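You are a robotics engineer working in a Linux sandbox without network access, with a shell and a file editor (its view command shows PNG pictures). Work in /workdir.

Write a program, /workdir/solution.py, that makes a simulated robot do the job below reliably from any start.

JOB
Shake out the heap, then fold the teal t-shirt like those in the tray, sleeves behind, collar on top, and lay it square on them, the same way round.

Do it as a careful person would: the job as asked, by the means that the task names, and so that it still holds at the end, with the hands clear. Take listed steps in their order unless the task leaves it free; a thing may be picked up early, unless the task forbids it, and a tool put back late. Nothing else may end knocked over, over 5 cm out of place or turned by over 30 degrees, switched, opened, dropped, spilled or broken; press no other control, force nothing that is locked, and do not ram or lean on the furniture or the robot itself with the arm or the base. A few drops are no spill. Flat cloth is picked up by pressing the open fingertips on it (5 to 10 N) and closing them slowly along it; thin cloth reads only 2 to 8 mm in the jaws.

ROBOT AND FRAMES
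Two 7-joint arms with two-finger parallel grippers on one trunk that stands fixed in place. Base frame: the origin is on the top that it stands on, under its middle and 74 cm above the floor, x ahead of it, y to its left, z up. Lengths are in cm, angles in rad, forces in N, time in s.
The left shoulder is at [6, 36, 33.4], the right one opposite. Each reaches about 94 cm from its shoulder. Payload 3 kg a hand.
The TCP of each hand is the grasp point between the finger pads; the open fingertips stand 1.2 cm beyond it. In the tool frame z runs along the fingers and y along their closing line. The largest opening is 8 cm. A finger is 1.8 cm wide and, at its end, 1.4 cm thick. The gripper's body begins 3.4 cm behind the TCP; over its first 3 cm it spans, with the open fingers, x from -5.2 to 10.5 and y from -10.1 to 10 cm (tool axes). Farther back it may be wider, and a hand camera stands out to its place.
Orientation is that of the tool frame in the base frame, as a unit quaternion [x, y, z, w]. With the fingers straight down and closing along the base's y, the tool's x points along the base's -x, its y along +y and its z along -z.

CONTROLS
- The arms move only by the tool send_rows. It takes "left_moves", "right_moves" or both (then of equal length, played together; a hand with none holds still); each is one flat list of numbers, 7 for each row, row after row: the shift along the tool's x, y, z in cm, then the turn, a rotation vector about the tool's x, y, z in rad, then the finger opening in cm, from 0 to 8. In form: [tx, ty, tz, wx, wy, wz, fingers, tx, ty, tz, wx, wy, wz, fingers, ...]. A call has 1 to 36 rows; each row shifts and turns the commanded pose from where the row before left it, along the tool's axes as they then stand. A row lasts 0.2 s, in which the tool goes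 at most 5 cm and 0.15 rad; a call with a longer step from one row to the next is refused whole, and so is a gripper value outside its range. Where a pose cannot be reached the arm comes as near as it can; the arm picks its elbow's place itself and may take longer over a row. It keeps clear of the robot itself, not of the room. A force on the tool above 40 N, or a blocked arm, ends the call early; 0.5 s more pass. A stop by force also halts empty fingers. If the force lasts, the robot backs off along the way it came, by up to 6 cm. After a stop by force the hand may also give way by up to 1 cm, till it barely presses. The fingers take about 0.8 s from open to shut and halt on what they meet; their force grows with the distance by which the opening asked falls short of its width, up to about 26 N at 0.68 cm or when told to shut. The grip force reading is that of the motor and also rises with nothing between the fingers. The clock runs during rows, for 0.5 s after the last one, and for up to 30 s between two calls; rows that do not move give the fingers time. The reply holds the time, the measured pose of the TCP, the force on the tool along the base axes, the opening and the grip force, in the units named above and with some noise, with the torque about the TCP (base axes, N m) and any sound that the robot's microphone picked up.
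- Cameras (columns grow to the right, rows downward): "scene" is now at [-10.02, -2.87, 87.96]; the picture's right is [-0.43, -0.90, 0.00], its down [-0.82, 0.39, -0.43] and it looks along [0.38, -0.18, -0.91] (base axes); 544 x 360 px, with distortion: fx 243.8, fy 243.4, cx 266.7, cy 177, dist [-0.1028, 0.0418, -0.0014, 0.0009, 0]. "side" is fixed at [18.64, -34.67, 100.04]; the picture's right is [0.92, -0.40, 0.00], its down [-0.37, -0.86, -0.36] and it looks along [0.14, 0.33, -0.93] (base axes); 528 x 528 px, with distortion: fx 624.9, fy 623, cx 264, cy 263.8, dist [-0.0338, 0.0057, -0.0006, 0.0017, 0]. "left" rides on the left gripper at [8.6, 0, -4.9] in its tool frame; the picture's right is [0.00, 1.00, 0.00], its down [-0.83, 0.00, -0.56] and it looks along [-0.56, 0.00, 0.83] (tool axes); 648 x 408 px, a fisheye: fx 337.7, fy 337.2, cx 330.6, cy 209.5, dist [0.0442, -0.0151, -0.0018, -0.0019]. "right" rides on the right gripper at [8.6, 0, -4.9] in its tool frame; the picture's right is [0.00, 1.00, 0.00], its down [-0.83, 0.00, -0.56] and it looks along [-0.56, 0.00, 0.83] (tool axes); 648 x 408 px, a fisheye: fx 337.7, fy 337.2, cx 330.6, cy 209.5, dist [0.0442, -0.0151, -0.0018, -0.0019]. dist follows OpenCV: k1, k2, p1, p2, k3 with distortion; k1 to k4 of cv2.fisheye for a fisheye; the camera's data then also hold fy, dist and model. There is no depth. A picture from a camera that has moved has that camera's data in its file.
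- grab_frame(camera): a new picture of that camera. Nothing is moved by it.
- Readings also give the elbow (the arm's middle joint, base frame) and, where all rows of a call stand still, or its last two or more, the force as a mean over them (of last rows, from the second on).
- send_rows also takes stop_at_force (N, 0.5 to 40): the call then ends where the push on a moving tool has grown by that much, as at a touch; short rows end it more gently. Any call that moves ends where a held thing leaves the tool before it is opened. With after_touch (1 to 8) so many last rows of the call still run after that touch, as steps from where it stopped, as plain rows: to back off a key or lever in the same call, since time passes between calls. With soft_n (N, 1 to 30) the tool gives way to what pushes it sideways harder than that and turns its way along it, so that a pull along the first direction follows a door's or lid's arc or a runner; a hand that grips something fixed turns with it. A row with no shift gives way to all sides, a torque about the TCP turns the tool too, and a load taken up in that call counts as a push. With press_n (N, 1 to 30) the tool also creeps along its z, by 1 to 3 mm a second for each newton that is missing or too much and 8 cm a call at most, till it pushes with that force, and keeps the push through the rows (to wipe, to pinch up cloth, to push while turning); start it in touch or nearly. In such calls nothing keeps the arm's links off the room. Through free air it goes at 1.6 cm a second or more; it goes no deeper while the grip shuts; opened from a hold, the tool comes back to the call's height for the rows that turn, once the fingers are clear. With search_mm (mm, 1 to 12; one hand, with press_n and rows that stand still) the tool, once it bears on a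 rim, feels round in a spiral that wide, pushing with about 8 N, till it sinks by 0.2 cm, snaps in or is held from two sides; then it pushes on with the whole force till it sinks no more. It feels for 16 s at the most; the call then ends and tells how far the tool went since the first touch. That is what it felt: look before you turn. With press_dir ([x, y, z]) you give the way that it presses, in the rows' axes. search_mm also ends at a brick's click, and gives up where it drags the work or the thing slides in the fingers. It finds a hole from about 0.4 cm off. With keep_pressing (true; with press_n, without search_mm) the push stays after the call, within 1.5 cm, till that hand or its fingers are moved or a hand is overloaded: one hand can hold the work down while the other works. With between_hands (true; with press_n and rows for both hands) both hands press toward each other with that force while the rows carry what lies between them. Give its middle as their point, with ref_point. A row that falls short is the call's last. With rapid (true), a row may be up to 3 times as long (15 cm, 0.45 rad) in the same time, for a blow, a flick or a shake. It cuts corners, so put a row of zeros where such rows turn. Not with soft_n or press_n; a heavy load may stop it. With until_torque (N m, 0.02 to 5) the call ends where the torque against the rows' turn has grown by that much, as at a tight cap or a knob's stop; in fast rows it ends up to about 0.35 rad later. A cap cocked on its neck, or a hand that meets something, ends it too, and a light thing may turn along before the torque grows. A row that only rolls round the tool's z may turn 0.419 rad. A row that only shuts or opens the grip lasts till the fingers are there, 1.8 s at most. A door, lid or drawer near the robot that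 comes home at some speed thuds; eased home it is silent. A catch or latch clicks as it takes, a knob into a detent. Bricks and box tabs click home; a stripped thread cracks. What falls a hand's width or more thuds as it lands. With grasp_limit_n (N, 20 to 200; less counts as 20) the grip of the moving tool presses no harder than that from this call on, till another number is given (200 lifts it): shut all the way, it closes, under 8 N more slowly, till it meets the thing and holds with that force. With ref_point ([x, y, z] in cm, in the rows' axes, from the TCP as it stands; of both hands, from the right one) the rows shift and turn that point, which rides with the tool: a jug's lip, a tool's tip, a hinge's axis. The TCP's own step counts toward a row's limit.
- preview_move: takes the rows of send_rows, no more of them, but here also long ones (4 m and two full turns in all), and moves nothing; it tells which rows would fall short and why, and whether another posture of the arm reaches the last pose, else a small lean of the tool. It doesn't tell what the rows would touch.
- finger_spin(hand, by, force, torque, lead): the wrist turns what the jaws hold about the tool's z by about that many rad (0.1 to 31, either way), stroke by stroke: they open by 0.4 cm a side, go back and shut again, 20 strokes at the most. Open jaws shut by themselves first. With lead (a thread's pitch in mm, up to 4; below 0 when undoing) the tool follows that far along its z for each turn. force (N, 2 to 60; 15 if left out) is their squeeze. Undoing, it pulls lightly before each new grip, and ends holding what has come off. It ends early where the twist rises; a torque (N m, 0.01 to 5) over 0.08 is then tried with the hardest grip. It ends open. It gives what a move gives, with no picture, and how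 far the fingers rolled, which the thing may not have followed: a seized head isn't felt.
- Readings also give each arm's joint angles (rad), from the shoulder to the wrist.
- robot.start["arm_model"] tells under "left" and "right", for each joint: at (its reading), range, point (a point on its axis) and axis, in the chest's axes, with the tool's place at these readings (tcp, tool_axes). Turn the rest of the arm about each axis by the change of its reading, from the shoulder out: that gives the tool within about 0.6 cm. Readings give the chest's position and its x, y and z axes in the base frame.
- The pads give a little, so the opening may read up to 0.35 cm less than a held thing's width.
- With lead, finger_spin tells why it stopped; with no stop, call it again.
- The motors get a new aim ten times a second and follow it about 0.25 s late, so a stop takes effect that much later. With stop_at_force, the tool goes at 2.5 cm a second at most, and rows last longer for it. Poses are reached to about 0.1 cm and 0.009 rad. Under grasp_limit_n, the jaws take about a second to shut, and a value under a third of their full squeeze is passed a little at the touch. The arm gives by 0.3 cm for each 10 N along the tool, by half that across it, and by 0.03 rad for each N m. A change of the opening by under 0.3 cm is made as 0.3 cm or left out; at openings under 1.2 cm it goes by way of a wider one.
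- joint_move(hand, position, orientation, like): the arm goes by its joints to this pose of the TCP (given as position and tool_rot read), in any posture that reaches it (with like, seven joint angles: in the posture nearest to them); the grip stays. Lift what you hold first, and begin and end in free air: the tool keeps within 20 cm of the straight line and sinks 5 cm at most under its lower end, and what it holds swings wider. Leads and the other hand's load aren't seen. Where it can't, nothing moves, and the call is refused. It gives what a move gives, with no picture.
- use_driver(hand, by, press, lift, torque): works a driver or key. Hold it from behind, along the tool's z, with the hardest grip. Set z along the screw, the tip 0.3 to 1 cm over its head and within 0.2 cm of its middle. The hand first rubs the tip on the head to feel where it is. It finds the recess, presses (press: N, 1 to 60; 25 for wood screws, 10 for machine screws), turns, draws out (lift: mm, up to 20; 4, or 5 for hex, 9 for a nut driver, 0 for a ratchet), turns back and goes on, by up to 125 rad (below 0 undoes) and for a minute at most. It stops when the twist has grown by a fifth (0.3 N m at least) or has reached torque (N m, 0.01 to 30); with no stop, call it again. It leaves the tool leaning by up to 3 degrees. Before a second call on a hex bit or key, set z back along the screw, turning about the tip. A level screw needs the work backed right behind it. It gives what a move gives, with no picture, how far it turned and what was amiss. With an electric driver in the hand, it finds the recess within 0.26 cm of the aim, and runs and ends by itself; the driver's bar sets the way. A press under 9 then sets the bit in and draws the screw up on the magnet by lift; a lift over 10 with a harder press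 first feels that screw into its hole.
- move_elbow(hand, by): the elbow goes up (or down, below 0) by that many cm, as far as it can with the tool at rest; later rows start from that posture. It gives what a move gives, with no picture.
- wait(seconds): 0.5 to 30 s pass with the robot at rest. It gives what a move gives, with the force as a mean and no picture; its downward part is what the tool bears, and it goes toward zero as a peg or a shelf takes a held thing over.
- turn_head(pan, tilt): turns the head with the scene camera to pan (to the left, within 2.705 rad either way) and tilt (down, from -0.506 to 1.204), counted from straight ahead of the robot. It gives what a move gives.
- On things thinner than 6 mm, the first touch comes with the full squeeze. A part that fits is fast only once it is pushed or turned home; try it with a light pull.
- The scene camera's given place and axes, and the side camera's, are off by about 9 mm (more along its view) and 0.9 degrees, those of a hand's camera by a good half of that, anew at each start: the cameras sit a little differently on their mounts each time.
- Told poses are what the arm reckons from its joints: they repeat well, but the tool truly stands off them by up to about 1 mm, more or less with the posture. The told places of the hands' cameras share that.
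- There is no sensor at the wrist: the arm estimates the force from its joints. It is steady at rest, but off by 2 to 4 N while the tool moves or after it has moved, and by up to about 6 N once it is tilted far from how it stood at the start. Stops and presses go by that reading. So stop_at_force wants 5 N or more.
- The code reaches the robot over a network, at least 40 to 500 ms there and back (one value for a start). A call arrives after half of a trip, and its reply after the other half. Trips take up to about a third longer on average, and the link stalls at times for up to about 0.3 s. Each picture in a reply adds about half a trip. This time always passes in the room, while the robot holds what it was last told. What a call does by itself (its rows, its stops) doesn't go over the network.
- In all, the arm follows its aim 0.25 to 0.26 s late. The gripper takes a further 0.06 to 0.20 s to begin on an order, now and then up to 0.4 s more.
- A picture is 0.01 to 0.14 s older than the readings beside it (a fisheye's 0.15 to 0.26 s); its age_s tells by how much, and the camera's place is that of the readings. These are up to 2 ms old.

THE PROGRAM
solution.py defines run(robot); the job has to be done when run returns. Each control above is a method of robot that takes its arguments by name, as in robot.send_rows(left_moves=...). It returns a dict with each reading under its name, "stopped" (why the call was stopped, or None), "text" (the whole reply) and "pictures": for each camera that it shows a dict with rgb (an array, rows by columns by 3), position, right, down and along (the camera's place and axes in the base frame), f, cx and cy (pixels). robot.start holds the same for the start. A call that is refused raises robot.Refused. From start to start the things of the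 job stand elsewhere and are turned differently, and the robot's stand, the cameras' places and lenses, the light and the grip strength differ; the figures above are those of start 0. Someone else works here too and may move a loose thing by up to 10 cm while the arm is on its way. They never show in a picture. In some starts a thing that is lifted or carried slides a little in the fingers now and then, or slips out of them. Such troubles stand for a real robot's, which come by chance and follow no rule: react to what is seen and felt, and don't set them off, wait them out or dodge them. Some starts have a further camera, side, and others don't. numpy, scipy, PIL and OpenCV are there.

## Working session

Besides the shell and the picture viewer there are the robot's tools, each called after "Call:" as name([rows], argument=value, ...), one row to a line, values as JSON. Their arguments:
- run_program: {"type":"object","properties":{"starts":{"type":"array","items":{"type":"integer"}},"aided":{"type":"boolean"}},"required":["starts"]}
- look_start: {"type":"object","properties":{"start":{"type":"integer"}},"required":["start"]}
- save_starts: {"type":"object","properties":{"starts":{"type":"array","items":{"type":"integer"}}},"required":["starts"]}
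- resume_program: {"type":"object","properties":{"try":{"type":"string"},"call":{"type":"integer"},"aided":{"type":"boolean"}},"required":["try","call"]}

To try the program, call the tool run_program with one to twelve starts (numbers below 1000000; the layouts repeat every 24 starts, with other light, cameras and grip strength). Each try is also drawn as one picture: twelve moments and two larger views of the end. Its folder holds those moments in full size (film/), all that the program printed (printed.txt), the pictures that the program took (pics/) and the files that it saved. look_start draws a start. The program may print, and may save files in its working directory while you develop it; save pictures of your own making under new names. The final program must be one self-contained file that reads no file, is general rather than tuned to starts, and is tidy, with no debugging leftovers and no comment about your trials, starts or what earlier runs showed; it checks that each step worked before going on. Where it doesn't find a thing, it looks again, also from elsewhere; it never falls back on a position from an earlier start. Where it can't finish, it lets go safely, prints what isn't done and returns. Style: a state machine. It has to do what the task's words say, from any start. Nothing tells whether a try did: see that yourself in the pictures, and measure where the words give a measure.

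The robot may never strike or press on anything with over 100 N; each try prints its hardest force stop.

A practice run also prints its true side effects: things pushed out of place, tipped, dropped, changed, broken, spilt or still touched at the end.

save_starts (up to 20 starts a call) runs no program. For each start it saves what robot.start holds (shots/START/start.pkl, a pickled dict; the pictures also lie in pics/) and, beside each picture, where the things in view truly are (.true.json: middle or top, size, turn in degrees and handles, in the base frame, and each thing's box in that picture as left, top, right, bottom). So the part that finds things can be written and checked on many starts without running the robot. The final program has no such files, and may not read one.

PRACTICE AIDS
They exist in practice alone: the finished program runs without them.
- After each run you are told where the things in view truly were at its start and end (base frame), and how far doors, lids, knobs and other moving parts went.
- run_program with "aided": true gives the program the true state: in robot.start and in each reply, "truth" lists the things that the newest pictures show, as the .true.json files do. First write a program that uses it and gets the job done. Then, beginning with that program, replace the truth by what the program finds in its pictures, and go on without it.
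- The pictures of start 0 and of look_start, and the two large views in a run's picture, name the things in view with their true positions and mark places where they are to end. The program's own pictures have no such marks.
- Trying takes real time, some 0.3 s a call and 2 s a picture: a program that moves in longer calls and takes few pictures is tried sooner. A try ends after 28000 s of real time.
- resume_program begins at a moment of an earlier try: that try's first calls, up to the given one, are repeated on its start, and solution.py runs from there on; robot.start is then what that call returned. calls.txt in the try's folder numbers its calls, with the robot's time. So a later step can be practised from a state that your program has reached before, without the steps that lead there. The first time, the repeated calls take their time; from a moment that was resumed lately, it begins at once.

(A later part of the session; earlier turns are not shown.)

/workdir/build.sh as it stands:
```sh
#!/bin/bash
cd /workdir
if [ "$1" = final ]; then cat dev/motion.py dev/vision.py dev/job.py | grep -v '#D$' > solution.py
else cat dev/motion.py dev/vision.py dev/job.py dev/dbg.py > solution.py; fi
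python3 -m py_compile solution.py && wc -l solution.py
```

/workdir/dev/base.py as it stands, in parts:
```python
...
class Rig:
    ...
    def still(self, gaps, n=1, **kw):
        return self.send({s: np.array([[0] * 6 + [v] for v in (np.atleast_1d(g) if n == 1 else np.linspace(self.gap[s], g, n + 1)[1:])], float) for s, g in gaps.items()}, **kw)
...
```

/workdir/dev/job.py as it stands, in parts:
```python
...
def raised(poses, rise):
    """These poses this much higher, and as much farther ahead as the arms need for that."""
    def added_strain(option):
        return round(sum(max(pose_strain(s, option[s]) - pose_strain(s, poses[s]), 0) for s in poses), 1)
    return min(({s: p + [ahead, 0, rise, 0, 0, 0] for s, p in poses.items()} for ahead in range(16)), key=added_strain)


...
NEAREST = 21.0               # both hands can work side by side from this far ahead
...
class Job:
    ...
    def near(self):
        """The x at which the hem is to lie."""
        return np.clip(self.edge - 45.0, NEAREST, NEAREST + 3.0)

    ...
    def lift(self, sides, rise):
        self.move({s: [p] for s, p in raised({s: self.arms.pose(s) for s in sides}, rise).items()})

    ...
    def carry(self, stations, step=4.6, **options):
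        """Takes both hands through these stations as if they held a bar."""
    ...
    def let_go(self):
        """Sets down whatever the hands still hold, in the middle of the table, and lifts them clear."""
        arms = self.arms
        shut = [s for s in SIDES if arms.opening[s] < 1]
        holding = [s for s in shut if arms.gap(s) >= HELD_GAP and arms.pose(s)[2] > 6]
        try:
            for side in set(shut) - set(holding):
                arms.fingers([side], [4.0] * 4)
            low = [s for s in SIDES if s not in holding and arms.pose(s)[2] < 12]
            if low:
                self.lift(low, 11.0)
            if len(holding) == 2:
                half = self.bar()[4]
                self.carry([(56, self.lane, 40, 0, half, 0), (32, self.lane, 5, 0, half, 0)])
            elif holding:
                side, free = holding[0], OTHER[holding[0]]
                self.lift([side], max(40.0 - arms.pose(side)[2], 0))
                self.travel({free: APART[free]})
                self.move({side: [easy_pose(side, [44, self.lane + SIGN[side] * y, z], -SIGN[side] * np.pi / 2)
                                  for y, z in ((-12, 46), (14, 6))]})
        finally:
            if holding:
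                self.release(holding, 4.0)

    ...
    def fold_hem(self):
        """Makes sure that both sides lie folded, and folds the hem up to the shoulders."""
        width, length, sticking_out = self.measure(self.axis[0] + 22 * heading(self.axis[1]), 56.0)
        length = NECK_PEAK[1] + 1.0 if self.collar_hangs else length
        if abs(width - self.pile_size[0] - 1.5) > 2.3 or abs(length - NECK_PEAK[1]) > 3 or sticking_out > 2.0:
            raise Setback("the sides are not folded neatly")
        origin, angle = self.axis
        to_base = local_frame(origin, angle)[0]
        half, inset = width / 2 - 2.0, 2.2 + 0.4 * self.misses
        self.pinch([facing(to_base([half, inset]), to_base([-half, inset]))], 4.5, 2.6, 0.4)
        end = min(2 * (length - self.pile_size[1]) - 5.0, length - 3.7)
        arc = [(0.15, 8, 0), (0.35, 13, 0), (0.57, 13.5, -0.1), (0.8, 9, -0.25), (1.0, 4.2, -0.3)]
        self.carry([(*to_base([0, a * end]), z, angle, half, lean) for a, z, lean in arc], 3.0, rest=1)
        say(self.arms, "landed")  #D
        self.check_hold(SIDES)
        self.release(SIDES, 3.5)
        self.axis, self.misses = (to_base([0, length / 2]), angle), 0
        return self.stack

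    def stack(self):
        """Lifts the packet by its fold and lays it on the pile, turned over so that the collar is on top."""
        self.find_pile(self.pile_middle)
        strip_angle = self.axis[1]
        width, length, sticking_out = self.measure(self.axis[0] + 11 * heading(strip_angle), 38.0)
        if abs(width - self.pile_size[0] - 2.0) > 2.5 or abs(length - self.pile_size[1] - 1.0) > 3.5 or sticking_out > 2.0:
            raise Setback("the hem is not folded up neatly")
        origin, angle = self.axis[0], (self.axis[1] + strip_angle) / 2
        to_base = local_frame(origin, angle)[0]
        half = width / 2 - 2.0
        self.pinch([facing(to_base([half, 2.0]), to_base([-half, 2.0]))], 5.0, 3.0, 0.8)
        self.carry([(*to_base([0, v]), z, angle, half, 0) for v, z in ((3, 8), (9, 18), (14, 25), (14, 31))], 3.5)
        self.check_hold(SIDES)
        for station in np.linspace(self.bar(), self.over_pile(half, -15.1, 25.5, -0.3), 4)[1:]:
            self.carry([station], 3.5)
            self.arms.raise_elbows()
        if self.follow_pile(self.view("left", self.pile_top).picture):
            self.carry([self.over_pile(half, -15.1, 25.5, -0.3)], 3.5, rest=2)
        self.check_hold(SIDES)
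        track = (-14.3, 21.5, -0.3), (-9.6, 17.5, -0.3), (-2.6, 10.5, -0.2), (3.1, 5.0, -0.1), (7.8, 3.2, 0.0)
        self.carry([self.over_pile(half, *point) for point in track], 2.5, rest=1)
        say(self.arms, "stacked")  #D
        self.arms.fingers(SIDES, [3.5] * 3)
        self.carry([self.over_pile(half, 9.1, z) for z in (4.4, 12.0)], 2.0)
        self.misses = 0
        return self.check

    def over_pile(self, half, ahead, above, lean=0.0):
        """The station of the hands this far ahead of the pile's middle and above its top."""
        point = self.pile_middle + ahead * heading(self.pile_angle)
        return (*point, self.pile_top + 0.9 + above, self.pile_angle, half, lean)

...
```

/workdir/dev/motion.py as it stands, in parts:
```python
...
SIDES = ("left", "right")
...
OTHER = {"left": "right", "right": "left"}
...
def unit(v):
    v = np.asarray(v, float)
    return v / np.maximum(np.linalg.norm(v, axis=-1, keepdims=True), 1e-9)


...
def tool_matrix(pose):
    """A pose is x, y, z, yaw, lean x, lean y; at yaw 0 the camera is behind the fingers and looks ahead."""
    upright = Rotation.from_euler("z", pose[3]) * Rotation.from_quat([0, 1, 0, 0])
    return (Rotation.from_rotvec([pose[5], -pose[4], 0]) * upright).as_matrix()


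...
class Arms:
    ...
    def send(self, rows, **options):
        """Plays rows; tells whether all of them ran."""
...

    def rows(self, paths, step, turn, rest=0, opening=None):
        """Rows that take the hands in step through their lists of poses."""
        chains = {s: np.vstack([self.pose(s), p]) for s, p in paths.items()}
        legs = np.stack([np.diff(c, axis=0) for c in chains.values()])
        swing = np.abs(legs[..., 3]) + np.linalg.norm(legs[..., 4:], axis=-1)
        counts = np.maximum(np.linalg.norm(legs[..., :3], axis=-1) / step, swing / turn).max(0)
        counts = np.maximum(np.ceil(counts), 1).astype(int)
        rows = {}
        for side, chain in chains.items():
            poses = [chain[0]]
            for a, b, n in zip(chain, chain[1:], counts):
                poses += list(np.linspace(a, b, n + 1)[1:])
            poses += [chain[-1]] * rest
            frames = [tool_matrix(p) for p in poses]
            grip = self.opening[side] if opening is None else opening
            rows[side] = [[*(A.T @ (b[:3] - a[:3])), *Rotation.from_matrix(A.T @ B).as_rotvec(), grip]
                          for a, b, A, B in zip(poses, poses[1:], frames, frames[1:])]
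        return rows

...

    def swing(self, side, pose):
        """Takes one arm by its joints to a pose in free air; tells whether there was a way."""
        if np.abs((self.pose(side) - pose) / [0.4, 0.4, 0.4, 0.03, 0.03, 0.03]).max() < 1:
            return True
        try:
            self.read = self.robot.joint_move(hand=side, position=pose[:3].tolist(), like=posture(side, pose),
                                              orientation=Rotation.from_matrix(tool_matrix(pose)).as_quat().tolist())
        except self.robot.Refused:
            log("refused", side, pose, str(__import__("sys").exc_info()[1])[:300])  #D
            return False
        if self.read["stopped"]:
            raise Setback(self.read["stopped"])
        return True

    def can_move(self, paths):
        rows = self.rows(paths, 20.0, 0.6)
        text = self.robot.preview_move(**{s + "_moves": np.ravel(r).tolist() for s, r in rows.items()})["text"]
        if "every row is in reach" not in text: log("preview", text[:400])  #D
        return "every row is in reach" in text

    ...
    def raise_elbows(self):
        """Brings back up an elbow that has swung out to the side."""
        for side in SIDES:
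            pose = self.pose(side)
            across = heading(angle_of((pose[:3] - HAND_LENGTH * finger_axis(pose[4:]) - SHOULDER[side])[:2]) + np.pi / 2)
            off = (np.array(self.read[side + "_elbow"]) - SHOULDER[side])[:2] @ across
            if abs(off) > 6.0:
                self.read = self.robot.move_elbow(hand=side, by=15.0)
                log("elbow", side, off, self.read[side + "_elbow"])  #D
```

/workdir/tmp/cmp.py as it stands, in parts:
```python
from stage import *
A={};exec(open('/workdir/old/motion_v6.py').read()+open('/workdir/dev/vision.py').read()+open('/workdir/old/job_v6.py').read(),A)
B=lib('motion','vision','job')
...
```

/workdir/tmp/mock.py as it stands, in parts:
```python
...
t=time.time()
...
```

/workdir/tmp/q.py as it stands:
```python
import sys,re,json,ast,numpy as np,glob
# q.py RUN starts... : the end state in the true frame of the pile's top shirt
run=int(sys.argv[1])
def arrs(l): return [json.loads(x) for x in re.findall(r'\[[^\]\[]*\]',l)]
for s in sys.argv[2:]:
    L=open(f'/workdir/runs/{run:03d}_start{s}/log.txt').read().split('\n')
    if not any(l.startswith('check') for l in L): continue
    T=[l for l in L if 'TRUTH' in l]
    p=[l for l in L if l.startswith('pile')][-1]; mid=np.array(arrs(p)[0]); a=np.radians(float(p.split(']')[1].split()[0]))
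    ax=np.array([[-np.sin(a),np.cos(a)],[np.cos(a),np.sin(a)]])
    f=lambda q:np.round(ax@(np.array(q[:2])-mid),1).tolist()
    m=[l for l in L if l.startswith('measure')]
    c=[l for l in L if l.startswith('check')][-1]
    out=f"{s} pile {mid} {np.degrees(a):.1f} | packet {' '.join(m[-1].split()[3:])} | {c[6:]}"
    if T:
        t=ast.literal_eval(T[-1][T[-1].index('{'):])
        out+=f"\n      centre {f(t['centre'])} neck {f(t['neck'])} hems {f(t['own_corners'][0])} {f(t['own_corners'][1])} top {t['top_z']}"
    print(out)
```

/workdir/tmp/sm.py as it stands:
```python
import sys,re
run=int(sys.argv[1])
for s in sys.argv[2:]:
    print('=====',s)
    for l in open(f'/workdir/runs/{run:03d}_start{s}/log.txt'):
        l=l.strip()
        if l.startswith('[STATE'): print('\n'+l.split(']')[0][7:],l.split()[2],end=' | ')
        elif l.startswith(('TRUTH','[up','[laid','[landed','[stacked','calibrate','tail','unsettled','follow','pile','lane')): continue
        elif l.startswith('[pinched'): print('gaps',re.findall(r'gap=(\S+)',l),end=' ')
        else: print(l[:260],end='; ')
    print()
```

View /workdir/tmp/o.png

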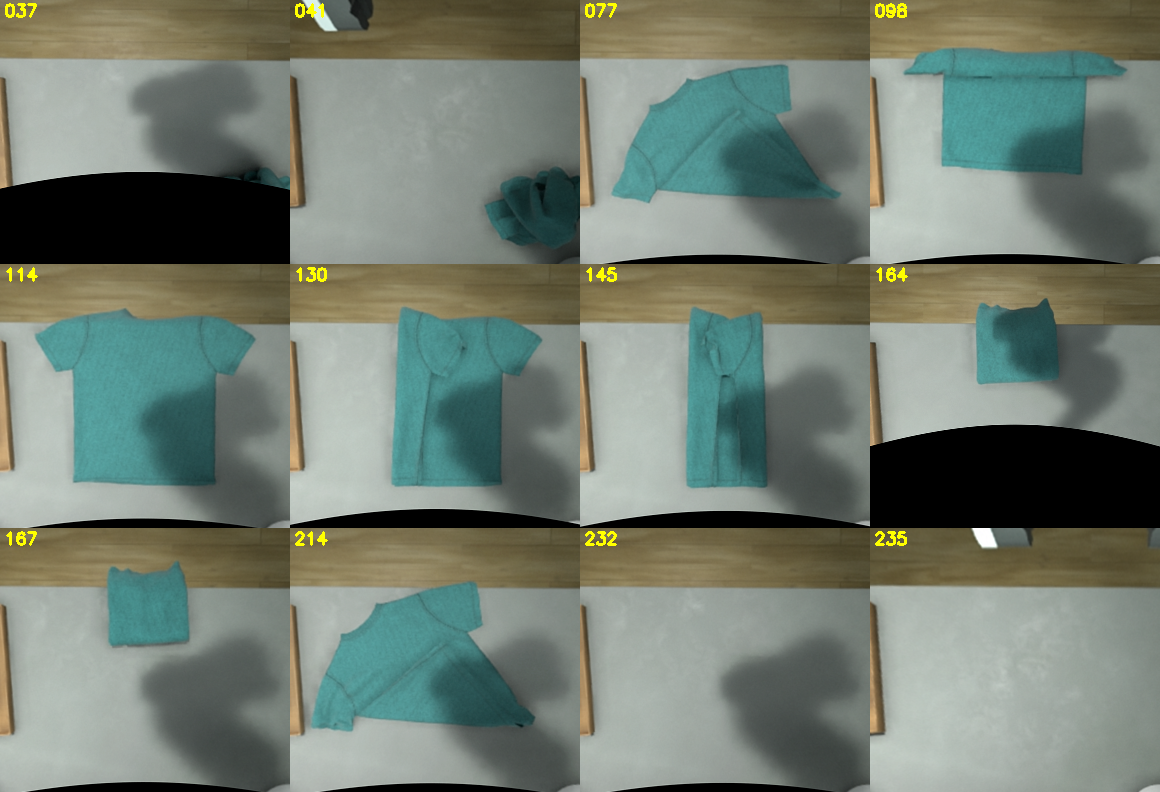

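```bash
cd /workdir && cat > tmp/ed.py <<'EOF'
def sub(path, old, new):
    path='/workdir/dev/'+path+'.py'
    s=open(path).read(); assert s.count(old)==1,(path,old[:70],s.count(old)); open(path,'w').write(s.replace(old,new))
EOF
cd tmp && python3 - <<'EOF'
from ed import sub
M,J='motion','job'
s=open('/workdir/dev/motion.py').read()
a=s.index('    def rows(self, paths'); b=s.index('    def swing(')
s=s[:a]+'''    def track(self, paths, step, turn):
        """Poses at most a step apart that take the hands together from where they are through their paths."""
        chains = {s: np.vstack([self.pose(s), p]) for s, p in paths.items()}
        legs = np.stack([np.diff(c, axis=0) for c in chains.values()])
        swing = np.abs(legs[..., 3]) + np.linalg.norm(legs[..., 4:], axis=-1)
        counts = np.maximum(np.linalg.norm(legs[..., :3], axis=-1) / step, swing / turn).max(0)
        counts = np.maximum(np.ceil(counts), 1).astype(int)
        return {s: np.vstack([c[0], *(np.linspace(a, b, n + 1)[1:] for a, b, n in zip(c, c[1:], counts))])
                for s, c in chains.items()}

    def rows(self, track, rest=0, opening=None):
        """The rows that play a track, and so many more that stand still."""
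        rows = {}
        for side, poses in track.items():
            poses = [*poses, *[poses[-1]] * rest]
            frames = [tool_matrix(p) for p in poses]
            grip = self.opening[side] if opening is None else opening
            rows[side] = [[*(A.T @ (b[:3] - a[:3])), *Rotation.from_matrix(A.T @ B).as_rotvec(), grip]
                          for a, b, A, B in zip(poses, poses[1:], frames, frames[1:])]
        return rows

    def move(self, paths, step=4.8, rest=0, opening=None, rapid=False):
        """Tells whether the hands got through their paths; where an arm cannot keep up, they go on in small steps."""
        track = self.track(paths, step, 0.14)
        if self.send(self.rows(track, rest, opening), rapid=rapid):
            return True
        stopped = self.read["stopped"] or ""
        if rapid or "blocked" not in stopped or "outside" in stopped:
            return False
        passed = np.argmin(sum(np.linalg.norm(t[:-1, :3] - self.pose(s)[:3], axis=1) for s, t in track.items()))
        return self.send(self.rows(self.track({s: t[passed + 1:] for s, t in track.items()}, 0.8, 0.03), rest, opening))

'''+s[b:]
s=s.replace("rows = self.rows(paths, 20.0, 0.6)","rows = self.rows(self.track(paths, 20.0, 0.6))")
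open('/workdir/dev/motion.py','w').write(s)
sub(J,'''            low = [s for s in SIDES if s not in holding and arms.pose(s)[2] < 12]
            if low:
                self.lift(low, 11.0)
''','''            for side in SIDES:
                pose = arms.pose(side)
                if side not in holding and pose[2] < 12:
                    pose[:2] += 4.0 * unit((pose - arms.pose(OTHER[side]))[:2])
                    arms.move({side: [raised({side: pose}, 11.0)[side]]}, 2.5)
''')
sub(J,"return np.clip(self.edge - 45.0, NEAREST, NEAREST + 3.0)","return np.clip(self.edge - 41.0, NEAREST, NEAREST + 2.5)")
sub(J,'''        """Makes sure that both sides lie folded, and folds the hem up to the shoulders."""''','''        """Makes sure that both sides lie folded, and folds the hem up to the shoulders.
        A collar that hangs over the table's end is drawn in first, by lifting the hem straight up."""''')
sub(J,'''        arc = [(0.15, 8, 0), (0.35, 13, 0), (0.57, 13.5, -0.1), (0.8, 9, -0.25), (1.0, 4.2, -0.3)]
        self.carry([(*to_base([0, a * end]), z, angle, half, lean) for a, z, lean in arc], 3.0, rest=1)
''','''        drawn, start = (5.0, (inset, 14.0)) if self.collar_hangs else (0.0, (0.15 * end, 8.0))
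        self.carry([(*to_base([0, start[0]]), start[1], angle, half, 0)], 1.0)
        arc = [(0.35, 13, 0), (0.57, 13.5, -0.1), (0.8, 9, -0.25), (1.0, 4.2, -0.3)]
        self.carry([(*to_base([0, a * end - drawn]), z, angle, half, lean) for a, z, lean in arc], 3.0, rest=1)
''')
sub(J,"self.axis, self.misses = (to_base([0, length / 2]), angle), 0","self.axis, self.misses = (to_base([0, length / 2 - drawn]), angle), 0")
sub(J,'''        if abs(width - self.pile_size[0] - 2.0) > 2.5 or abs(length - self.pile_size[1] - 1.0) > 3.5 or sticking_out > 2.0:
''','''        if self.axis[0][0] + length > self.edge + 3.0:
            length = max(length, self.pile_size[1])
        if abs(width - self.pile_size[0] - 1.5) > 2.5 or abs(length - self.pile_size[1] - 1.0) > 3.5 or sticking_out > 2.0:
''')
sub(J,"track = (-14.3, 21.5, -0.3), (-9.6, 17.5, -0.3), (-2.6, 10.5, -0.2), (3.1, 5.0, -0.1), (7.8, 3.2, 0.0)","track = (-15.0, 21.5, -0.3), (-10.3, 17.5, -0.3), (-3.2, 10.5, -0.2), (2.7, 5.0, -0.1), (7.5, 3.2, 0.0)")
s=open('/workdir/dev/job.py').read().replace("self.over_pile(half, -15.1, 25.5, -0.3)","self.over_pile(half, -15.7, 25.5, -0.3)").replace("self.over_pile(half, 9.1, z)","self.over_pile(half, 8.8, z)"); open('/workdir/dev/job.py','w').write(s)
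EOF
cd .. && grep -n "arms.move(\|self.move(" dev/job.py | cut -c1-170; ./build.sh && cd tmp && python3 mock.py | cut -c1-120 | grep -E "STATE|SETB|Error|Trace" | head -30
```

```text
151:        if not self.arms.move(paths, **options):
177:        self.move(descent, step=4.2, opening=opening)
180:        self.arms.move({s: [self.arms.pose(s) + [0, 0, 1.2, 0, 0, 0]] for s in spots})
198:        self.move({s: [p] for s, p in raised({s: self.arms.pose(s) for s in sides}, rise).items()})
205:        self.move({s: [self.arms.pose(s) - [0, 0, d, 0, 0, 0] for d in (9, 9, 0, 0)] * 2 for s in sides},
223:        self.move({s: [p[s] for p in poses] for s in SIDES}, **options)
237:                    arms.move({side: [raised({side: pose}, 11.0)[side]]}, 2.5)
245:                self.move({side: [easy_pose(side, [44, self.lane + SIGN[side] * y, z], -SIGN[side] * np.pi / 2)
390:        self.move({"left": [easy_pose("left", [44, -18, 56], -np.pi / 2)]})
393:        self.move({"left": [easy_pose("left", [44, y, z], -np.pi / 2) for y, z in ((-27, 49), (-14, 39), (2, 25), (16, 10))]})
568:        self.move(paths, step=2.5, rest=1)
1105 solution.py
[STATE survey] t=0.0 real=0 L [53.95, -3.55, 26.84, -0.0, 0.0, 0.0] gap=8.01 F=[0.0, 0.0, 0.0] E=[19.0, 26.0, 62.0] R [4
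[STATE shake_out] t=27.0 real=1 L [37.85, -19.5, 47.17, 0.0, -0.39, 0.0] gap=8.01 F=[0.0, 0.0, 0.0] E=[19.0, 26.0, 62.0]
[STATE hang] t=36.9 real=1 L [20.05, -7.8, 3.4, -1.76, -0.0, -0.0] gap=0.4 F=[0.0, 0.0, 0.0] E=[19.0, 26.0, 62.0] R [41.
[STATE take_end] t=47.7 real=1 L [44.0, 16.0, 10.0, -1.57, 0.0, -0.0] gap=0.4 F=[0.0, 0.0, 0.0] E=[19.0, 26.0, 62.0] R [
[STATE open_out] t=60.6 real=1 L [44.0, 16.0, 10.0, -1.57, 0.0, -0.0] gap=0.4 F=[0.0, 0.0, 0.0] E=[19.0, 26.0, 62.0] R [
[STATE inspect] t=75.8 real=1 L [30.7, 14.38, 14.0, -1.57, 0.0, 0.0] gap=3.5 F=[0.0, 0.0, 0.0] E=[19.0, 26.0, 62.0] R [3
[STATE take_corners] t=81.8 real=1 L [44.55, -7.5, 52.42, 0.0, -0.35, 0.0] gap=3.5 F=[0.0, 0.0, 0.0] E=[19.0, 26.0, 62.0
[STATE lay_out] t=94.5 real=1 L [28.73, 14.75, 3.4, -0.91, 0.0, -0.0] gap=0.4 F=[0.0, 0.0, 0.0] E=[19.0, 26.0, 62.0] R [
[STATE inspect] t=109.9 real=1 L [57.0, 15.0, 14.0, -1.57, 0.0, 0.0] gap=3.5 F=[0.0, 0.0, 0.0] E=[19.0, 26.0, 62.0] R [5
[STATE draw_flat] t=115.9 real=1 L [44.55, -7.5, 52.42, 0.0, -0.35, 0.0] gap=3.5 F=[0.0, 0.0, 0.0] E=[19.0, 26.0, 62.0] 
[STATE inspect] t=136.7 real=1 L [25.0, 8.43, 13.8, -1.57, 0.0, -0.0] gap=3.5 F=[0.0, 0.0, 0.0] E=[19.0, 26.0, 62.0] R [
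[STATE fold_left] t=142.7 real=1 L [44.55, -7.5, 52.42, 0.0, -0.35, 0.0] gap=3.5 F=[0.0, 0.0, 0.0] E=[19.0, 26.0, 62.0] 
[STATE fold_right] t=161.9 real=2 L [51.83, -8.61, 13.8, -0.02, 0.0, -0.0] gap=3.0 F=[0.0, 0.0, 0.0] E=[19.0, 26.0, 62.0
[STATE fold_hem] t=186.1 real=2 L [24.08, -8.79, 13.8, 0.05, 0.0, 0.0] gap=3.0 F=[0.0, 0.0, 0.0] E=[19.0, 26.0, 62.0] R 
[STATE stack] t=214.8 real=2 L [56.86, 1.67, 15.2, -1.57, -0.3, -0.15] gap=3.5 F=[0.0, 0.0, 0.0] E=[19.0, 26.0, 62.0] R 
[STATE check] t=253.2 real=2 L [53.01, 44.25, 16.88, -1.79, 0.0, -0.15] gap=3.5 F=[0.0, 0.0, 0.0] E=[19.0, 26.0, 62.0] R
SETBACK the shirt is neither on the table nor on the pile
[STATE recover] t=262.2 real=2 L [48.45, 38.5, 33.93, 0.0, -0.43, 0.0] gap=3.5 F=[0.0, 0.0, 0.0] E=[19.0, 26.0, 62.0] R 
[STATE inspect] t=262.2 real=2 L [48.45, 38.5, 33.93, 0.0, -0.43, 0.0] gap=3.5 F=[0.0, 0.0, 0.0] E=[19.0, 26.0, 62.0] R 
[STATE fold_left] t=265.2 real=3 L [44.55, -7.5, 52.42, 0.0, -0.35, 0.0] gap=3.5 F=[0.0, 0.0, 0.0] E=[19.0, 26.0, 62.0] 
[STATE fold_right] t=284.4 real=3 L [51.84, -8.21, 13.8, -0.02, 0.0, -0.0] gap=3.0 F=[0.0, 0.0, 0.0] E=[19.0, 26.0, 62.0
[STATE fold_hem] t=308.6 real=3 L [24.08, -8.79, 13.8, 0.05, 0.0, 0.0] gap=3.0 F=[0.0, 0.0, 0.0] E=[19.0, 26.0, 62.0] R 
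[STATE withdraw] t=337.3 real=3 L [56.86, 1.67, 15.2, -1.57, -0.3, -0.15] gap=3.5 F=[0.0, 0.0, 0.0] E=[19.0, 26.0, 62.0]
```

Call:
run_program(starts=[92,116,82,72,59,61,65,69,71,50,55,75], aided=true)

```text
start 92: the program ran to its end; ended at 340 s after 158 calls; force stops 0; side effects: none; picture: runs/046_start92/film.png
truly, at the start (base frame, cm): teal t-shirt middle [24.4, -27.0, 3.2], its own corners (two of the hem, then the upper outer ends) [[31.9, -29.8, 0.1], [24.9, -27.6, 0.1], [23.9, -16.0, 0.1], [26.3, -36.3, 0.1]], the middle of its top edge [17.7, -21.5, 0.5], 20% lying open
truly, at the end (base frame, cm): teal t-shirt middle [39.9, 40.2, 5.8], its own corners (two of the hem, then the upper outer ends) [[31.2, 35.0, 5.2], [31.6, 44.1, 5.2], [35.9, 35.4, 6.1], [37.3, 43.5, 5.4]], the middle of its top edge [28.2, 38.1, 4.7], 29% lying open; folded teal t-shirt middle [38.5, 40.7, 3.5], turned 96.0 degrees; folded teal t-shirt middle [37.3, 39.9, 1.4], turned 93.0 degrees; t-shirt tray middle [38.1, 40.2, 1.2], turned 94.0 degrees

start 116: the program ran to its end; ended at 452 s after 222 calls; force stops 3, the hardest at 40 N; side effects: none; picture: runs/046_start116/film.png
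truly, at the start (base frame, cm): teal t-shirt middle [24.4, -27.0, 3.2], its own corners (two of the hem, then the upper outer ends) [[31.9, -29.8, 0.1], [24.9, -27.6, 0.1], [23.9, -16.0, 0.1], [26.3, -36.3, 0.1]], the middle of its top edge [17.7, -21.5, 0.5], 20% lying open
truly, at the end (base frame, cm): teal t-shirt middle [41.2, 3.5, 2.0], its own corners (two of the hem, then the upper outer ends) [[48.0, 13.7, 0.7], [43.9, 17.0, 3.4], [48.8, -1.7, 1.2], [39.4, -13.6, 0.2]], the middle of its top edge [43.5, -3.1, 0.1], 31% lying open; folded teal t-shirt middle [38.5, 40.7, 3.5], turned 96.0 degrees; folded teal t-shirt middle [37.3, 39.9, 1.4], turned 93.0 degrees; t-shirt tray middle [38.1, 40.2, 1.2], turned 94.0 degrees
Not done: the shirt does not lie folded on the pile (no place to pinch is within reach).

start 82: the program ran to its end; ended at 314 s after 152 calls; force stops 0; side effects: none; picture: runs/046_start82/film.png
truly, at the start (base frame, cm): teal t-shirt middle [29.0, -28.7, 3.2], its own corners (two of the hem, then the upper outer ends) [[36.7, -30.7, 0.1], [29.6, -29.2, 0.1], [27.3, -17.8, 0.1], [32.0, -37.7, 0.1]], the middle of its top edge [21.7, -24.0, 0.5], 20% lying open
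truly, at the end (base frame, cm): teal t-shirt middle [45.7, 40.2, 5.9], its own corners (two of the hem, then the upper outer ends) [[36.7, 36.0, 5.8], [37.7, 42.7, 6.3], [44.0, 35.7, 7.0], [42.0, 44.0, 5.6]], the middle of its top edge [35.1, 35.5, 5.3], 27% lying open; folded teal t-shirt middle [43.6, 40.3, 3.5], turned 97.0 degrees; folded teal t-shirt middle [42.5, 39.4, 1.4], turned 95.0 degrees; t-shirt tray middle [43.2, 39.8, 1.2], turned 96.0 degrees

start 72: the program ran to its end; ended at 342 s after 158 calls; force stops 0; side effects: none; picture: runs/046_start72/film.png
truly, at the start (base frame, cm): teal t-shirt middle [24.9, -18.8, 3.2], its own corners (two of the hem, then the upper outer ends) [[32.8, -19.4, 0.1], [25.5, -19.2, 0.1], [21.3, -8.3, 0.1], [29.2, -27.2, 0.1]], the middle of its top edge [16.9, -15.4, 0.5], 21% lying open
truly, at the end (base frame, cm): teal t-shirt middle [41.8, 39.4, 5.9], its own corners (two of the hem, then the upper outer ends) [[31.2, 35.4, 5.2], [35.2, 46.4, 5.1], [38.3, 36.3, 6.3], [37.5, 42.1, 5.1]], the middle of its top edge [31.1, 43.2, 4.7], 29% lying open; folded teal t-shirt middle [40.9, 39.8, 3.5], turned 77.0 degrees; folded teal t-shirt middle [39.9, 39.9, 1.4], turned 75.0 degrees; t-shirt tray middle [40.3, 39.4, 1.2], turned 76.0 degrees

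start 59: the program ran to its end; ended at 293 s after 159 calls; force stops 0; side effects: none; picture: runs/046_start59/film.png
truly, at the start (base frame, cm): teal t-shirt middle [28.3, -22.7, 3.2], its own corners (two of the hem, then the upper outer ends) [[36.0, -24.6, 0.1], [28.9, -23.2, 0.1], [26.5, -11.8, 0.1], [31.3, -31.7, 0.1]], the middle of its top edge [21.0, -18.0, 0.5], 21% lying open
truly, at the end (base frame, cm): teal t-shirt middle [49.0, 33.5, 5.9], its own corners (two of the hem, then the upper outer ends) [[39.3, 29.3, 5.7], [41.8, 39.1, 5.1], [45.6, 31.1, 5.9], [45.9, 38.0, 5.8]], the middle of its top edge [37.1, 34.6, 4.7], 28% lying open; folded teal t-shirt middle [48.0, 33.7, 3.5], turned 83.0 degrees; folded teal t-shirt middle [47.0, 34.1, 1.4], turned 80.0 degrees; t-shirt tray middle [47.4, 33.3, 1.2], turned 82.0 degrees

start 61: the program ran to its end; ended at 463 s after 220 calls; force stops 0; side effects: none; picture: runs/046_start61/film.png
truly, at the start (base frame, cm): teal t-shirt middle [31.6, -21.0, 3.2], its own corners (two of the hem, then the upper outer ends) [[39.0, -17.9, 0.1], [32.4, -21.1, 0.1], [23.7, -13.3, 0.1], [39.4, -26.4, 0.1]], the middle of its top edge [23.0, -21.6, 0.5], 21% lying open
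truly, at the end (base frame, cm): teal t-shirt middle [44.7, 1.8, 1.8], its own corners (two of the hem, then the upper outer ends) [[42.2, -11.8, 2.5], [43.0, -11.6, 0.2], [52.2, -10.3, 1.0], [43.6, 9.9, 2.4]], the middle of its top edge [42.9, 6.8, 4.1], 31% lying open; folded teal t-shirt middle [45.7, 40.0, 3.5], turned 93.0 degrees; folded teal t-shirt middle [44.6, 39.4, 1.4], turned 90.0 degrees; t-shirt tray middle [45.2, 39.5, 1.2], turned 92.0 degrees
Not done: the shirt does not lie folded on the pile (no place to pinch is within reach).

start 65: the program ran to its end; ended at 469 s after 211 calls; force stops 2, the hardest at 40 N; side effects: none; picture: runs/046_start65/film.png
truly, at the start (base frame, cm): teal t-shirt middle [35.2, -27.6, 3.2], its own corners (two of the hem, then the upper outer ends) [[42.9, -25.7, 0.1], [35.9, -27.8, 0.1], [28.5, -18.8, 0.1], [42.0, -34.1, 0.1]], the middle of its top edge [26.5, -26.9, 0.5], 21% lying open
truly, at the end (base frame, cm): teal t-shirt middle [36.8, -7.2, 0.7], its own corners (two of the hem, then the upper outer ends) [[30.7, 17.3, 4.4], [47.9, 1.5, 0.2], [32.1, -26.2, 2.1], [55.7, -0.7, 0.3]], the middle of its top edge [41.6, -22.6, 0.2], 55% lying open; folded teal t-shirt middle [46.8, 35.9, 3.5], turned 98.0 degrees; folded teal t-shirt middle [45.6, 34.9, 1.4], turned 96.0 degrees; t-shirt tray middle [46.3, 35.4, 1.2], turned 97.0 degrees
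Not done: the shirt does not lie folded on the pile (the sides are not folded neatly).

start 69: the program ran to its end; ended at 301 s after 152 calls; force stops 0; side effects: none; picture: runs/046_start69/film.png
truly, at the start (base frame, cm): teal t-shirt middle [20.7, -18.4, 3.2], its own corners (two of the hem, then the upper outer ends) [[28.6, -17.7, 0.1], [21.4, -18.8, 0.1], [15.4, -8.8, 0.1], [26.5, -25.9, 0.1]], the middle of its top edge [12.3, -16.5, 0.5], 21% lying open
truly, at the end (base frame, cm): teal t-shirt middle [43.3, 39.1, 5.9], its own corners (two of the hem, then the upper outer ends) [[32.8, 34.8, 4.9], [35.6, 45.3, 5.3], [39.7, 34.9, 6.0], [41.5, 44.7, 6.2]], the middle of its top edge [32.0, 40.9, 4.7], 27% lying open; folded teal t-shirt middle [41.9, 39.4, 3.5], turned 83.0 degrees; folded teal t-shirt middle [40.9, 39.7, 1.4], turned 80.0 degrees; t-shirt tray middle [41.3, 39.0, 1.2], turned 82.0 degrees

start 71: the program ran to its end; ended at 293 s after 152 calls; force stops 0; side effects: none; picture: runs/046_start71/film.png
truly, at the start (base frame, cm): teal t-shirt middle [30.9, -22.4, 3.2], its own corners (two of the hem, then the upper outer ends) [[38.7, -24.3, 0.1], [31.5, -22.9, 0.1], [29.1, -11.5, 0.1], [33.9, -31.4, 0.1]], the middle of its top edge [23.6, -17.8, 0.5], 21% lying open
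truly, at the end (base frame, cm): teal t-shirt middle [44.8, 40.7, 6.0], its own corners (two of the hem, then the upper outer ends) [[36.6, 31.2, 5.4], [35.7, 44.0, 5.0], [43.4, 36.1, 6.3], [40.5, 42.3, 6.2]], the middle of its top edge [33.9, 37.5, 4.7], 28% lying open; folded teal t-shirt middle [42.8, 40.2, 3.5], turned 104.0 degrees; folded teal t-shirt middle [41.8, 38.9, 1.4], turned 102.0 degrees; t-shirt tray middle [42.4, 39.6, 1.2], turned 103.0 degrees

start 50: the program ran to its end; ended at 295 s after 153 calls; force stops 0; side effects: none; picture: runs/046_start50/film.png
truly, at the start (base frame, cm): teal t-shirt middle [33.4, -32.6, 3.2], its own corners (two of the hem, then the upper outer ends) [[40.8, -35.4, 0.1], [33.8, -33.2, 0.1], [32.8, -21.6, 0.1], [35.3, -41.9, 0.1]], the middle of its top edge [26.6, -27.2, 0.5], 21% lying open
truly, at the end (base frame, cm): teal t-shirt middle [47.9, 34.9, 5.9], its own corners (two of the hem, then the upper outer ends) [[38.9, 31.6, 6.0], [41.2, 40.0, 5.9], [44.8, 30.7, 7.0], [45.1, 38.8, 6.3]], the middle of its top edge [36.0, 34.2, 4.7], 28% lying open; folded teal t-shirt middle [47.0, 35.5, 3.5], turned 85.0 degrees; folded teal t-shirt middle [46.0, 35.7, 1.4], turned 82.0 degrees; t-shirt tray middle [46.4, 35.1, 1.2], turned 84.0 degrees

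start 55: the program ran to its end; ended at 334 s after 158 calls; force stops 0; side effects: none; picture: runs/046_start55/film.png
truly, at the start (base frame, cm): teal t-shirt middle [30.0, -22.2, 3.2], its own corners (two of the hem, then the upper outer ends) [[37.7, -24.0, 0.1], [30.5, -22.7, 0.1], [28.0, -11.4, 0.1], [33.1, -31.1, 0.1]], the middle of its top edge [22.5, -17.6, 0.5], 21% lying open; folded teal t-shirt middle [47.2, 33.8, 3.5], turned 109.0 degrees; folded teal t-shirt middle [46.3, 32.8, 1.4], turned 106.0 degrees; t-shirt tray middle [46.8, 33.2, 1.2], turned 107.0 degrees
truly, at the end (base frame, cm): teal t-shirt middle [48.7, 34.6, 5.9], its own corners (two of the hem, then the upper outer ends) [[40.5, 25.9, 4.9], [40.3, 36.7, 5.3], [48.2, 29.4, 7.2], [44.3, 36.3, 5.9]], the middle of its top edge [38.1, 29.6, 4.7], 28% lying open; folded teal t-shirt middle [47.2, 33.8, 3.5], turned 109.0 degrees; folded teal t-shirt middle [46.3, 32.8, 1.4], turned 106.0 degrees; t-shirt tray middle [46.8, 33.2, 1.2], turned 107.0 degrees

start 75: the program ran to its end; ended at 300 s after 152 calls; force stops 0; side effects: none; picture: runs/046_start75/film.png
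truly, at the start (base frame, cm): teal t-shirt middle [23.1, -18.0, 3.2], its own corners (two of the hem, then the upper outer ends) [[31.0, -18.6, 0.1], [23.7, -18.4, 0.1], [19.6, -7.5, 0.1], [27.4, -26.4, 0.1]], the middle of its top edge [15.1, -14.6, 0.5], 20% lying open
truly, at the end (base frame, cm): teal t-shirt middle [42.8, 38.0, 5.8], its own corners (two of the hem, then the upper outer ends) [[33.3, 34.2, 5.5], [35.5, 43.3, 5.2], [38.2, 33.9, 6.1], [40.1, 42.4, 5.5]], the middle of its top edge [31.0, 40.4, 4.5], 28% lying open; folded teal t-shirt middle [42.5, 38.6, 3.5], turned 77.0 degrees; folded teal t-shirt middle [41.5, 38.7, 1.4], turned 75.0 degrees; t-shirt tray middle [41.8, 38.3, 1.2], turned 76.0 degrees
```

```bash
cd /workdir && python3 tmp/sm.py 46 116 61 65 | cut -c1-520 | sed 's/ (the readings are from after the stop); the commanded pose is now the measured one \[\]//g'; python3 tmp/q.py 46 92 82 72 59 69 71 50 55 75
```

```text
===== 116

survey t=0.0 | edge 58.0; 
shake_out t=45.6 | gaps ['0.47', '8.0'] 
hang t=56.1 | 
take_end t=66.9 | SHORT stopped in row 10 (right hand): the force on the tool passed its limit at 40 N; gaps ['0.44', '0.36'] 
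open_out t=80.8 | 
inspect t=94.3 | inspect area 994.08 cut False hem [41.5, -19.57] 100.45 0.99 motif 0.0 edge 58.0; 
take_corners t=102.0 | corners 1.55 [26.97, -29.47] [26.22, 21.98] [55.25, -17.28]; gaps ['0.44', '0.46'] 
lay_out t=116.0 | 
inspect t=132.0 | inspect area 914.72 cut False hem [32.9, -1.82] -4.41 0.41 motif 0.0 edge 58.0; tips [[25.36, 20.17], [24.6, 24.25]]; 
draw_flat t=140.1 | gaps ['0.44', '0.46'] 
inspect t=161.8 | inspect area 1432.0 cut False hem [20.14, -2.22] -0.07 0.52 motif 0.0 edge 58.0; tips [[25.25, 31.98], [23.87, 34.09]]; 
fold_left t=170.4 | side 1 [23.75, 30.98]; gaps ['0.34', '0.34'] 
fold_right t=191.3 | half [-0.61, 0.52] 1.49 0.14 9.0; side -1 [22.77, 32.39]; gaps ['0.3', '0.29'] 
fold_hem t=219.7 | measure [19.39, -2.84] 0.01 width 16.96 length 41.88 out 0.47; preview left hand would fall short: row 3 (row 3: the arm would meet the other arm; short by 1.2 cm and 0.0 rad; another posture of the arm reaches the last pose); SETBACK no place to pinch is within reach; 
recover t=235.5 | 
fold_hem t=235.5 | measure [19.42, -2.87] 0.01 width 16.95 length 41.92 out 0.46; preview left hand would fall short: row 3 (row 3: the arm would meet the other arm; short by 1.3 cm and 0.0 rad; another posture of the arm reaches the last pose); SETBACK no place to pinch is within reach; 
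recover t=251.1 | 
fold_hem t=251.1 | measure [19.42, -2.87] 0.01 width 16.95 length 41.98 out 0.49; preview left hand would fall short: row 3 (row 3: the arm would meet the other arm; short by 3.8 cm and 0.0 rad; another posture of the arm reaches the last pose); SETBACK no place to pinch is within reach; 
recover t=266.8 | 
fold_hem t=266.8 | measure [19.41, -2.82] 0.01 width 16.98 length 41.98 out 0.44; preview left hand would fall short: row 3 (row 3: the arm would meet the other arm; short by 2.6 cm and 0.0 rad; another posture of the arm reaches the last pose); SETBACK no place to pinch is within reach; 
recover t=282.3 | 
inspect t=282.3 | inspect area 686.32 cut False hem [34.83, 6.06] -90.15 1.19 motif 0.0 edge 58.0; 
shake_out t=291.1 | gaps ['0.47', '2.96'] 
hang t=301.7 | 
take_end t=313.4 | 
shake_out t=323.6 | gaps ['0.47', '2.96'] 
hang t=332.8 | 
take_end t=343.8 | 
shake_out t=353.9 | gaps ['0.7', '2.96'] 
hang t=362.5 | 
take_end t=373.4 | 
shake_out t=384.3 | SHORT stopped in row 9 (left hand): the force on the tool passed its limit at 40 N; SHORT stopped in row 7 (left hand): the force on the tool passed its limit at 40 N; gaps ['0.49', '2.96'] 
hang t=396.3 | 
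take_end t=407.2 | 
shake_out t=418.1 | gaps ['0.61', '2.96'] 
hang t=428.6 | 
take_end t=439.5 | 
withdraw t=450.4 | 
===== 61

survey t=0.0 | edge 63.2; 
shake_out t=38.7 | gaps ['0.52', '8.0'] 
hang t=49.4 | 
take_end t=60.8 | gaps ['0.5', '0.42'] 
open_out t=73.8 | 
inspect t=87.4 | inspect area 1044.64 cut False hem [45.48, -19.53] 102.32 0.98 motif 0.0 edge 63.2; 
take_corners t=95.3 | corners 1.73 [29.28, -29.29] [28.31, 21.23] [59.82, -16.32]; gaps ['0.44', '0.36'] 
lay_out t=110.8 | 
inspect t=126.1 | inspect area 929.44 cut False hem [36.88, -2.06] -4.0 0.31 motif 0.0 edge 63.2; tips [[24.54, 20.31], [25.51, 23.89]]; 
draw_flat t=133.5 | gaps ['0.32', '0.36'] 
inspect t=155.0 | inspect area 1474.2 cut False hem [22.36, -3.02] -1.22 0.43 motif 0.0 edge 63.2; tips [[25.46, 31.28], [24.58, 32.97]]; neck 0.9 40.81 0.39; 
fold_left t=163.3 | side 1 [23.26, 30.84]; gaps ['0.32', '0.28'] 
fold_right t=184.3 | half [-0.68, 0.92] -1.13 0.41 9.17; side -1 [22.87, 32.01]; gaps ['0.28', '0.32'] 
fold_hem t=213.1 | measure [21.34, -3.28] -0.0 width 17.07 length 43.43 out 0.39; preview left hand would fall short: row 3 (row 3: the arm would meet the other arm; short by 1.3 cm and 0.0 rad; another posture of the arm reaches the last pose); SETBACK no place to pinch is within reach; 
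recover t=228.1 | 
fold_hem t=228.1 | measure [21.38, -3.25] -0.0 width 17.08 length 43.36 out 0.41; preview left hand would fall short: row 3 (row 3: the arm would meet the other arm; short by 1.3 cm and 0.0 rad; another posture of the arm reaches the last pose); SETBACK no place to pinch is within reach; 
recover t=244.1 | 
fold_hem t=244.1 | measure [21.24, -3.24] -0.0 width 17.06 length 43.53 out 0.42; preview left hand would fall short: row 3 (row 3: the arm would meet the other arm; short by 2.6 cm and 0.0 rad; another posture of the arm reaches the last pose); SETBACK no place to pinch is within reach; 
recover t=260.4 | 
fold_hem t=260.4 | measure [21.33, -3.25] -0.0 width 17.08 length 43.44 out 0.4; preview left hand would fall short: row 3 (row 3: the arm would meet the other arm; short by 1.2 cm and 0.0 rad; another posture of the arm reaches the last pose); SETBACK no place to pinch is within reach; 
recover t=276.3 | 
inspect t=276.3 | inspect area 732.24 cut False hem [36.83, 5.41] -90.48 1.23 motif 0.0 edge 63.2; 
shake_out t=285.1 | gaps ['0.44', '3.02'] 
hang t=296.0 | 
take_end t=307.5 | gaps ['0.44', '0.44'] 
open_out t=320.1 | 
inspect t=333.4 | inspect area 872.64 cut False hem [47.16, 8.08] -126.33 0.83 motif 0.0 edge 63.2; 
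take_corners t=341.7 | corners 10.2 [29.01, 19.73] [28.18, -25.52] [57.76, 0.46]; 
shake_out t=341.7 | gaps ['0.64', '3.54'] 
hang t=353.0 | 
take_end t=364.5 | gaps ['0.62', '0.42'] 
open_out t=377.3 | 
inspect t=390.8 | inspect area 854.64 cut False hem [46.56, 7.34] -124.98 0.82 motif 0.0 edge 63.2; 
take_corners t=398.7 | corners 9.79 [29.1, 19.59] [27.88, -26.02] [57.55, 0.27]; 
shake_out t=398.7 | gaps ['0.5', '3.52'] 
hang t=410.0 | 
take_end t=421.6 | 
shake_out t=431.5 | gaps ['0.44', '3.52'] 
hang t=440.9 | 
withdraw t=451.8 | 
===== 65

survey t=0.0 | edge 67.8; 
shake_out t=44.5 | gaps ['0.44', '7.99'] 
hang t=55.6 | 
take_end t=67.3 | gaps ['0.41', '0.37'] 
open_out t=81.8 | 
inspect t=97.3 | inspect area 1021.92 cut False hem [45.61, -24.43] 103.03 0.96 motif 0.0 edge 67.8; 
take_corners t=105.4 | corners 0.83 [30.24, -33.89] [29.49, 17.03] [59.39, -21.36]; gaps ['0.41', '0.41'] 
lay_out t=122.0 | 
inspect t=138.1 | inspect area 1014.68 cut False hem [38.21, -7.1] -2.68 0.33 motif 0.0 edge 67.8; tips [[25.16, 20.46], [24.68, 22.87]]; 
draw_flat t=147.0 | gaps ['0.37', '0.37'] 
inspect t=170.9 | inspect area 1427.48 cut False hem [23.19, -7.55] -0.41 0.4 motif 0.0 edge 67.8; tips [[24.61, 30.95], [23.94, 32.33]]; neck 0.74 40.66 0.54; 
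fold_left t=179.1 | side 1 [22.54, 30.39]; gaps ['0.33', '0.26'] 
fold_right t=202.1 | half [-0.68, 0.57] -0.75 0.39 9.02; side -1 [22.75, 31.36]; gaps ['0.26', '0.26'] 
fold_hem t=231.8 | measure [22.16, -7.4] -0.0 width 16.65 length 43.35 out 0.48; SETBACK the sides are not folded neatly; 
recover t=240.3 | 
inspect t=240.3 | inspect area 713.92 cut False hem [48.92, 0.95] -90.58 1.33 motif 0.0 edge 67.8; 
shake_out t=243.6 | gaps ['0.41', '3.0'] 
hang t=255.8 | 
take_end t=267.6 | 
shake_out t=279.1 | gaps ['0.33', '3.0'] 
hang t=289.6 | 
take_end t=301.4 | 
shake_out t=313.0 | gaps ['0.33', '3.0'] 
hang t=323.2 | 
take_end t=334.7 | 
shake_out t=347.2 | gaps ['0.33', '3.0'] 
hang t=357.5 | 
take_end t=369.0 | gaps ['0.33', '0.26'] 
open_out t=384.2 | 
inspect t=398.8 | inspect area 917.28 cut False hem [30.79, 1.53] -1.55 1.38 motif 0.0 edge 67.8; 
take_corners t=406.8 | corners 6.08 [30.04, -29.56] [30.61, 16.77] [58.98, -14.57]; 
shake_out t=406.8 | SHORT stopped in row 13 (left hand): the force on the tool passed its limit at 40 N; SHORT stopped in row 3 (left hand): the force on the tool passed its limit at 40 N; gaps ['0.41', '3.48'] 
hang t=420.2 | 
take_end t=432.6 | gaps ['0.41', '0.52'] 
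open_out t=447.3 | 
withdraw t=462.9 | 
92 pile [38.81 40.57] 5.5 | packet -0.02 width 19.18 length 22.36 out 0.22 | [-10.43, -12.02] [9.62, 11.43] 417.24 22.64 print -1.01 -1.68 3.47 overhang 1.52
      centre [-0.5, 1.0] neck [-1.4, -10.8] hems [-4.8, -8.1] [4.2, -6.8] top 8.2
82 pile [43.75 40.34] 7.6 | packet 0.0 width 18.02 length 21.19 out 0.26 | [-10.19, -11.01] [9.21, 11.95] 390.64 21.64 print -1.22 -0.22 3.37 overhang 1.39
      centre [-0.4, 1.9] neck [-3.7, -9.2] hems [-3.4, -7.6] [3.1, -5.7] top 8.4
72 pile [41.16 39.68] -12.6 | packet -0.04 width 19.74 length 22.09 out 0.26 | [-10.64, -12.01] [10.64, 11.51] 435.88 21.88 print 0.37 -1.68 3.58 overhang 1.6
      centre [-0.1, 0.7] neck [1.2, -10.6] hems [-6.4, -8.8] [5.3, -7.3] top 8.2
59 pile [48.29 33.59] -6.3 | packet 0.02 width 18.56 length 22.74 out 0.21 | [-9.89, -12.23] [10.31, 11.02] 409.68 19.96 print 0.12 -1.84 3.19 overhang 1.4
      centre [-0.0, 0.7] neck [-0.2, -11.2] hems [-5.3, -8.5] [4.8, -7.1] top 8.1
69 pile [42.08 39.34] -6.4 | packet 0.01 width 18.47 length 21.82 out 0.09 | [-9.82, -10.98] [9.61, 11.51] 382.8 22.32 print -0.05 -1.05 2.97 overhang 0.96
      centre [-0.1, 1.2] neck [0.4, -10.2] hems [-5.5, -8.7] [5.2, -7.1] top 7.9
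71 pile [43.05 40.18] 14.9 | packet 0.03 width 19.18 length 22.68 out 0.55 | [-10.26, -10.82] [10.89, 11.82] 414.88 20.16 print 0.38 -0.47 3.68 overhang 1.94
      centre [0.1, 1.8] neck [-0.2, -9.5] hems [-7.0, -8.5] [5.6, -6.1] top 8.5
50 pile [47.13 35.43] -4.6 | packet -0.01 width 18.84 length 22.11 out 0.27 | [-10.7, -12.82] [9.2, 11.27] 407.92 20.56 print -0.94 -1.54 3.63 overhang 1.91
      centre [-0.5, 0.8] neck [-2.1, -11.0] hems [-4.5, -7.9] [4.1, -6.3] top 8.4
55 pile [47.38 33.87] 19.1 | packet 0.09 width 18.97 length 22.18 out 0.53 | [-9.87, -11.12] [11.2, 11.67] 407.24 21.12 print -0.2 -0.73 3.42 overhang 2.36
      centre [0.3, 1.5] neck [-1.0, -10.2] hems [-5.3, -9.1] [5.0, -5.8] top 8.2
75 pile [42.66 38.39] -11.8 | packet -0.05 width 18.94 length 22.43 out 0.22 | [-10.58, -13.06] [9.1, 10.7] 413.36 21.56 print 0.19 -2.51 3.44 overhang 2.1
      centre [-0.4, 0.2] neck [-0.4, -11.8] hems [-6.0, -8.3] [3.3, -8.0] top 8.0
```

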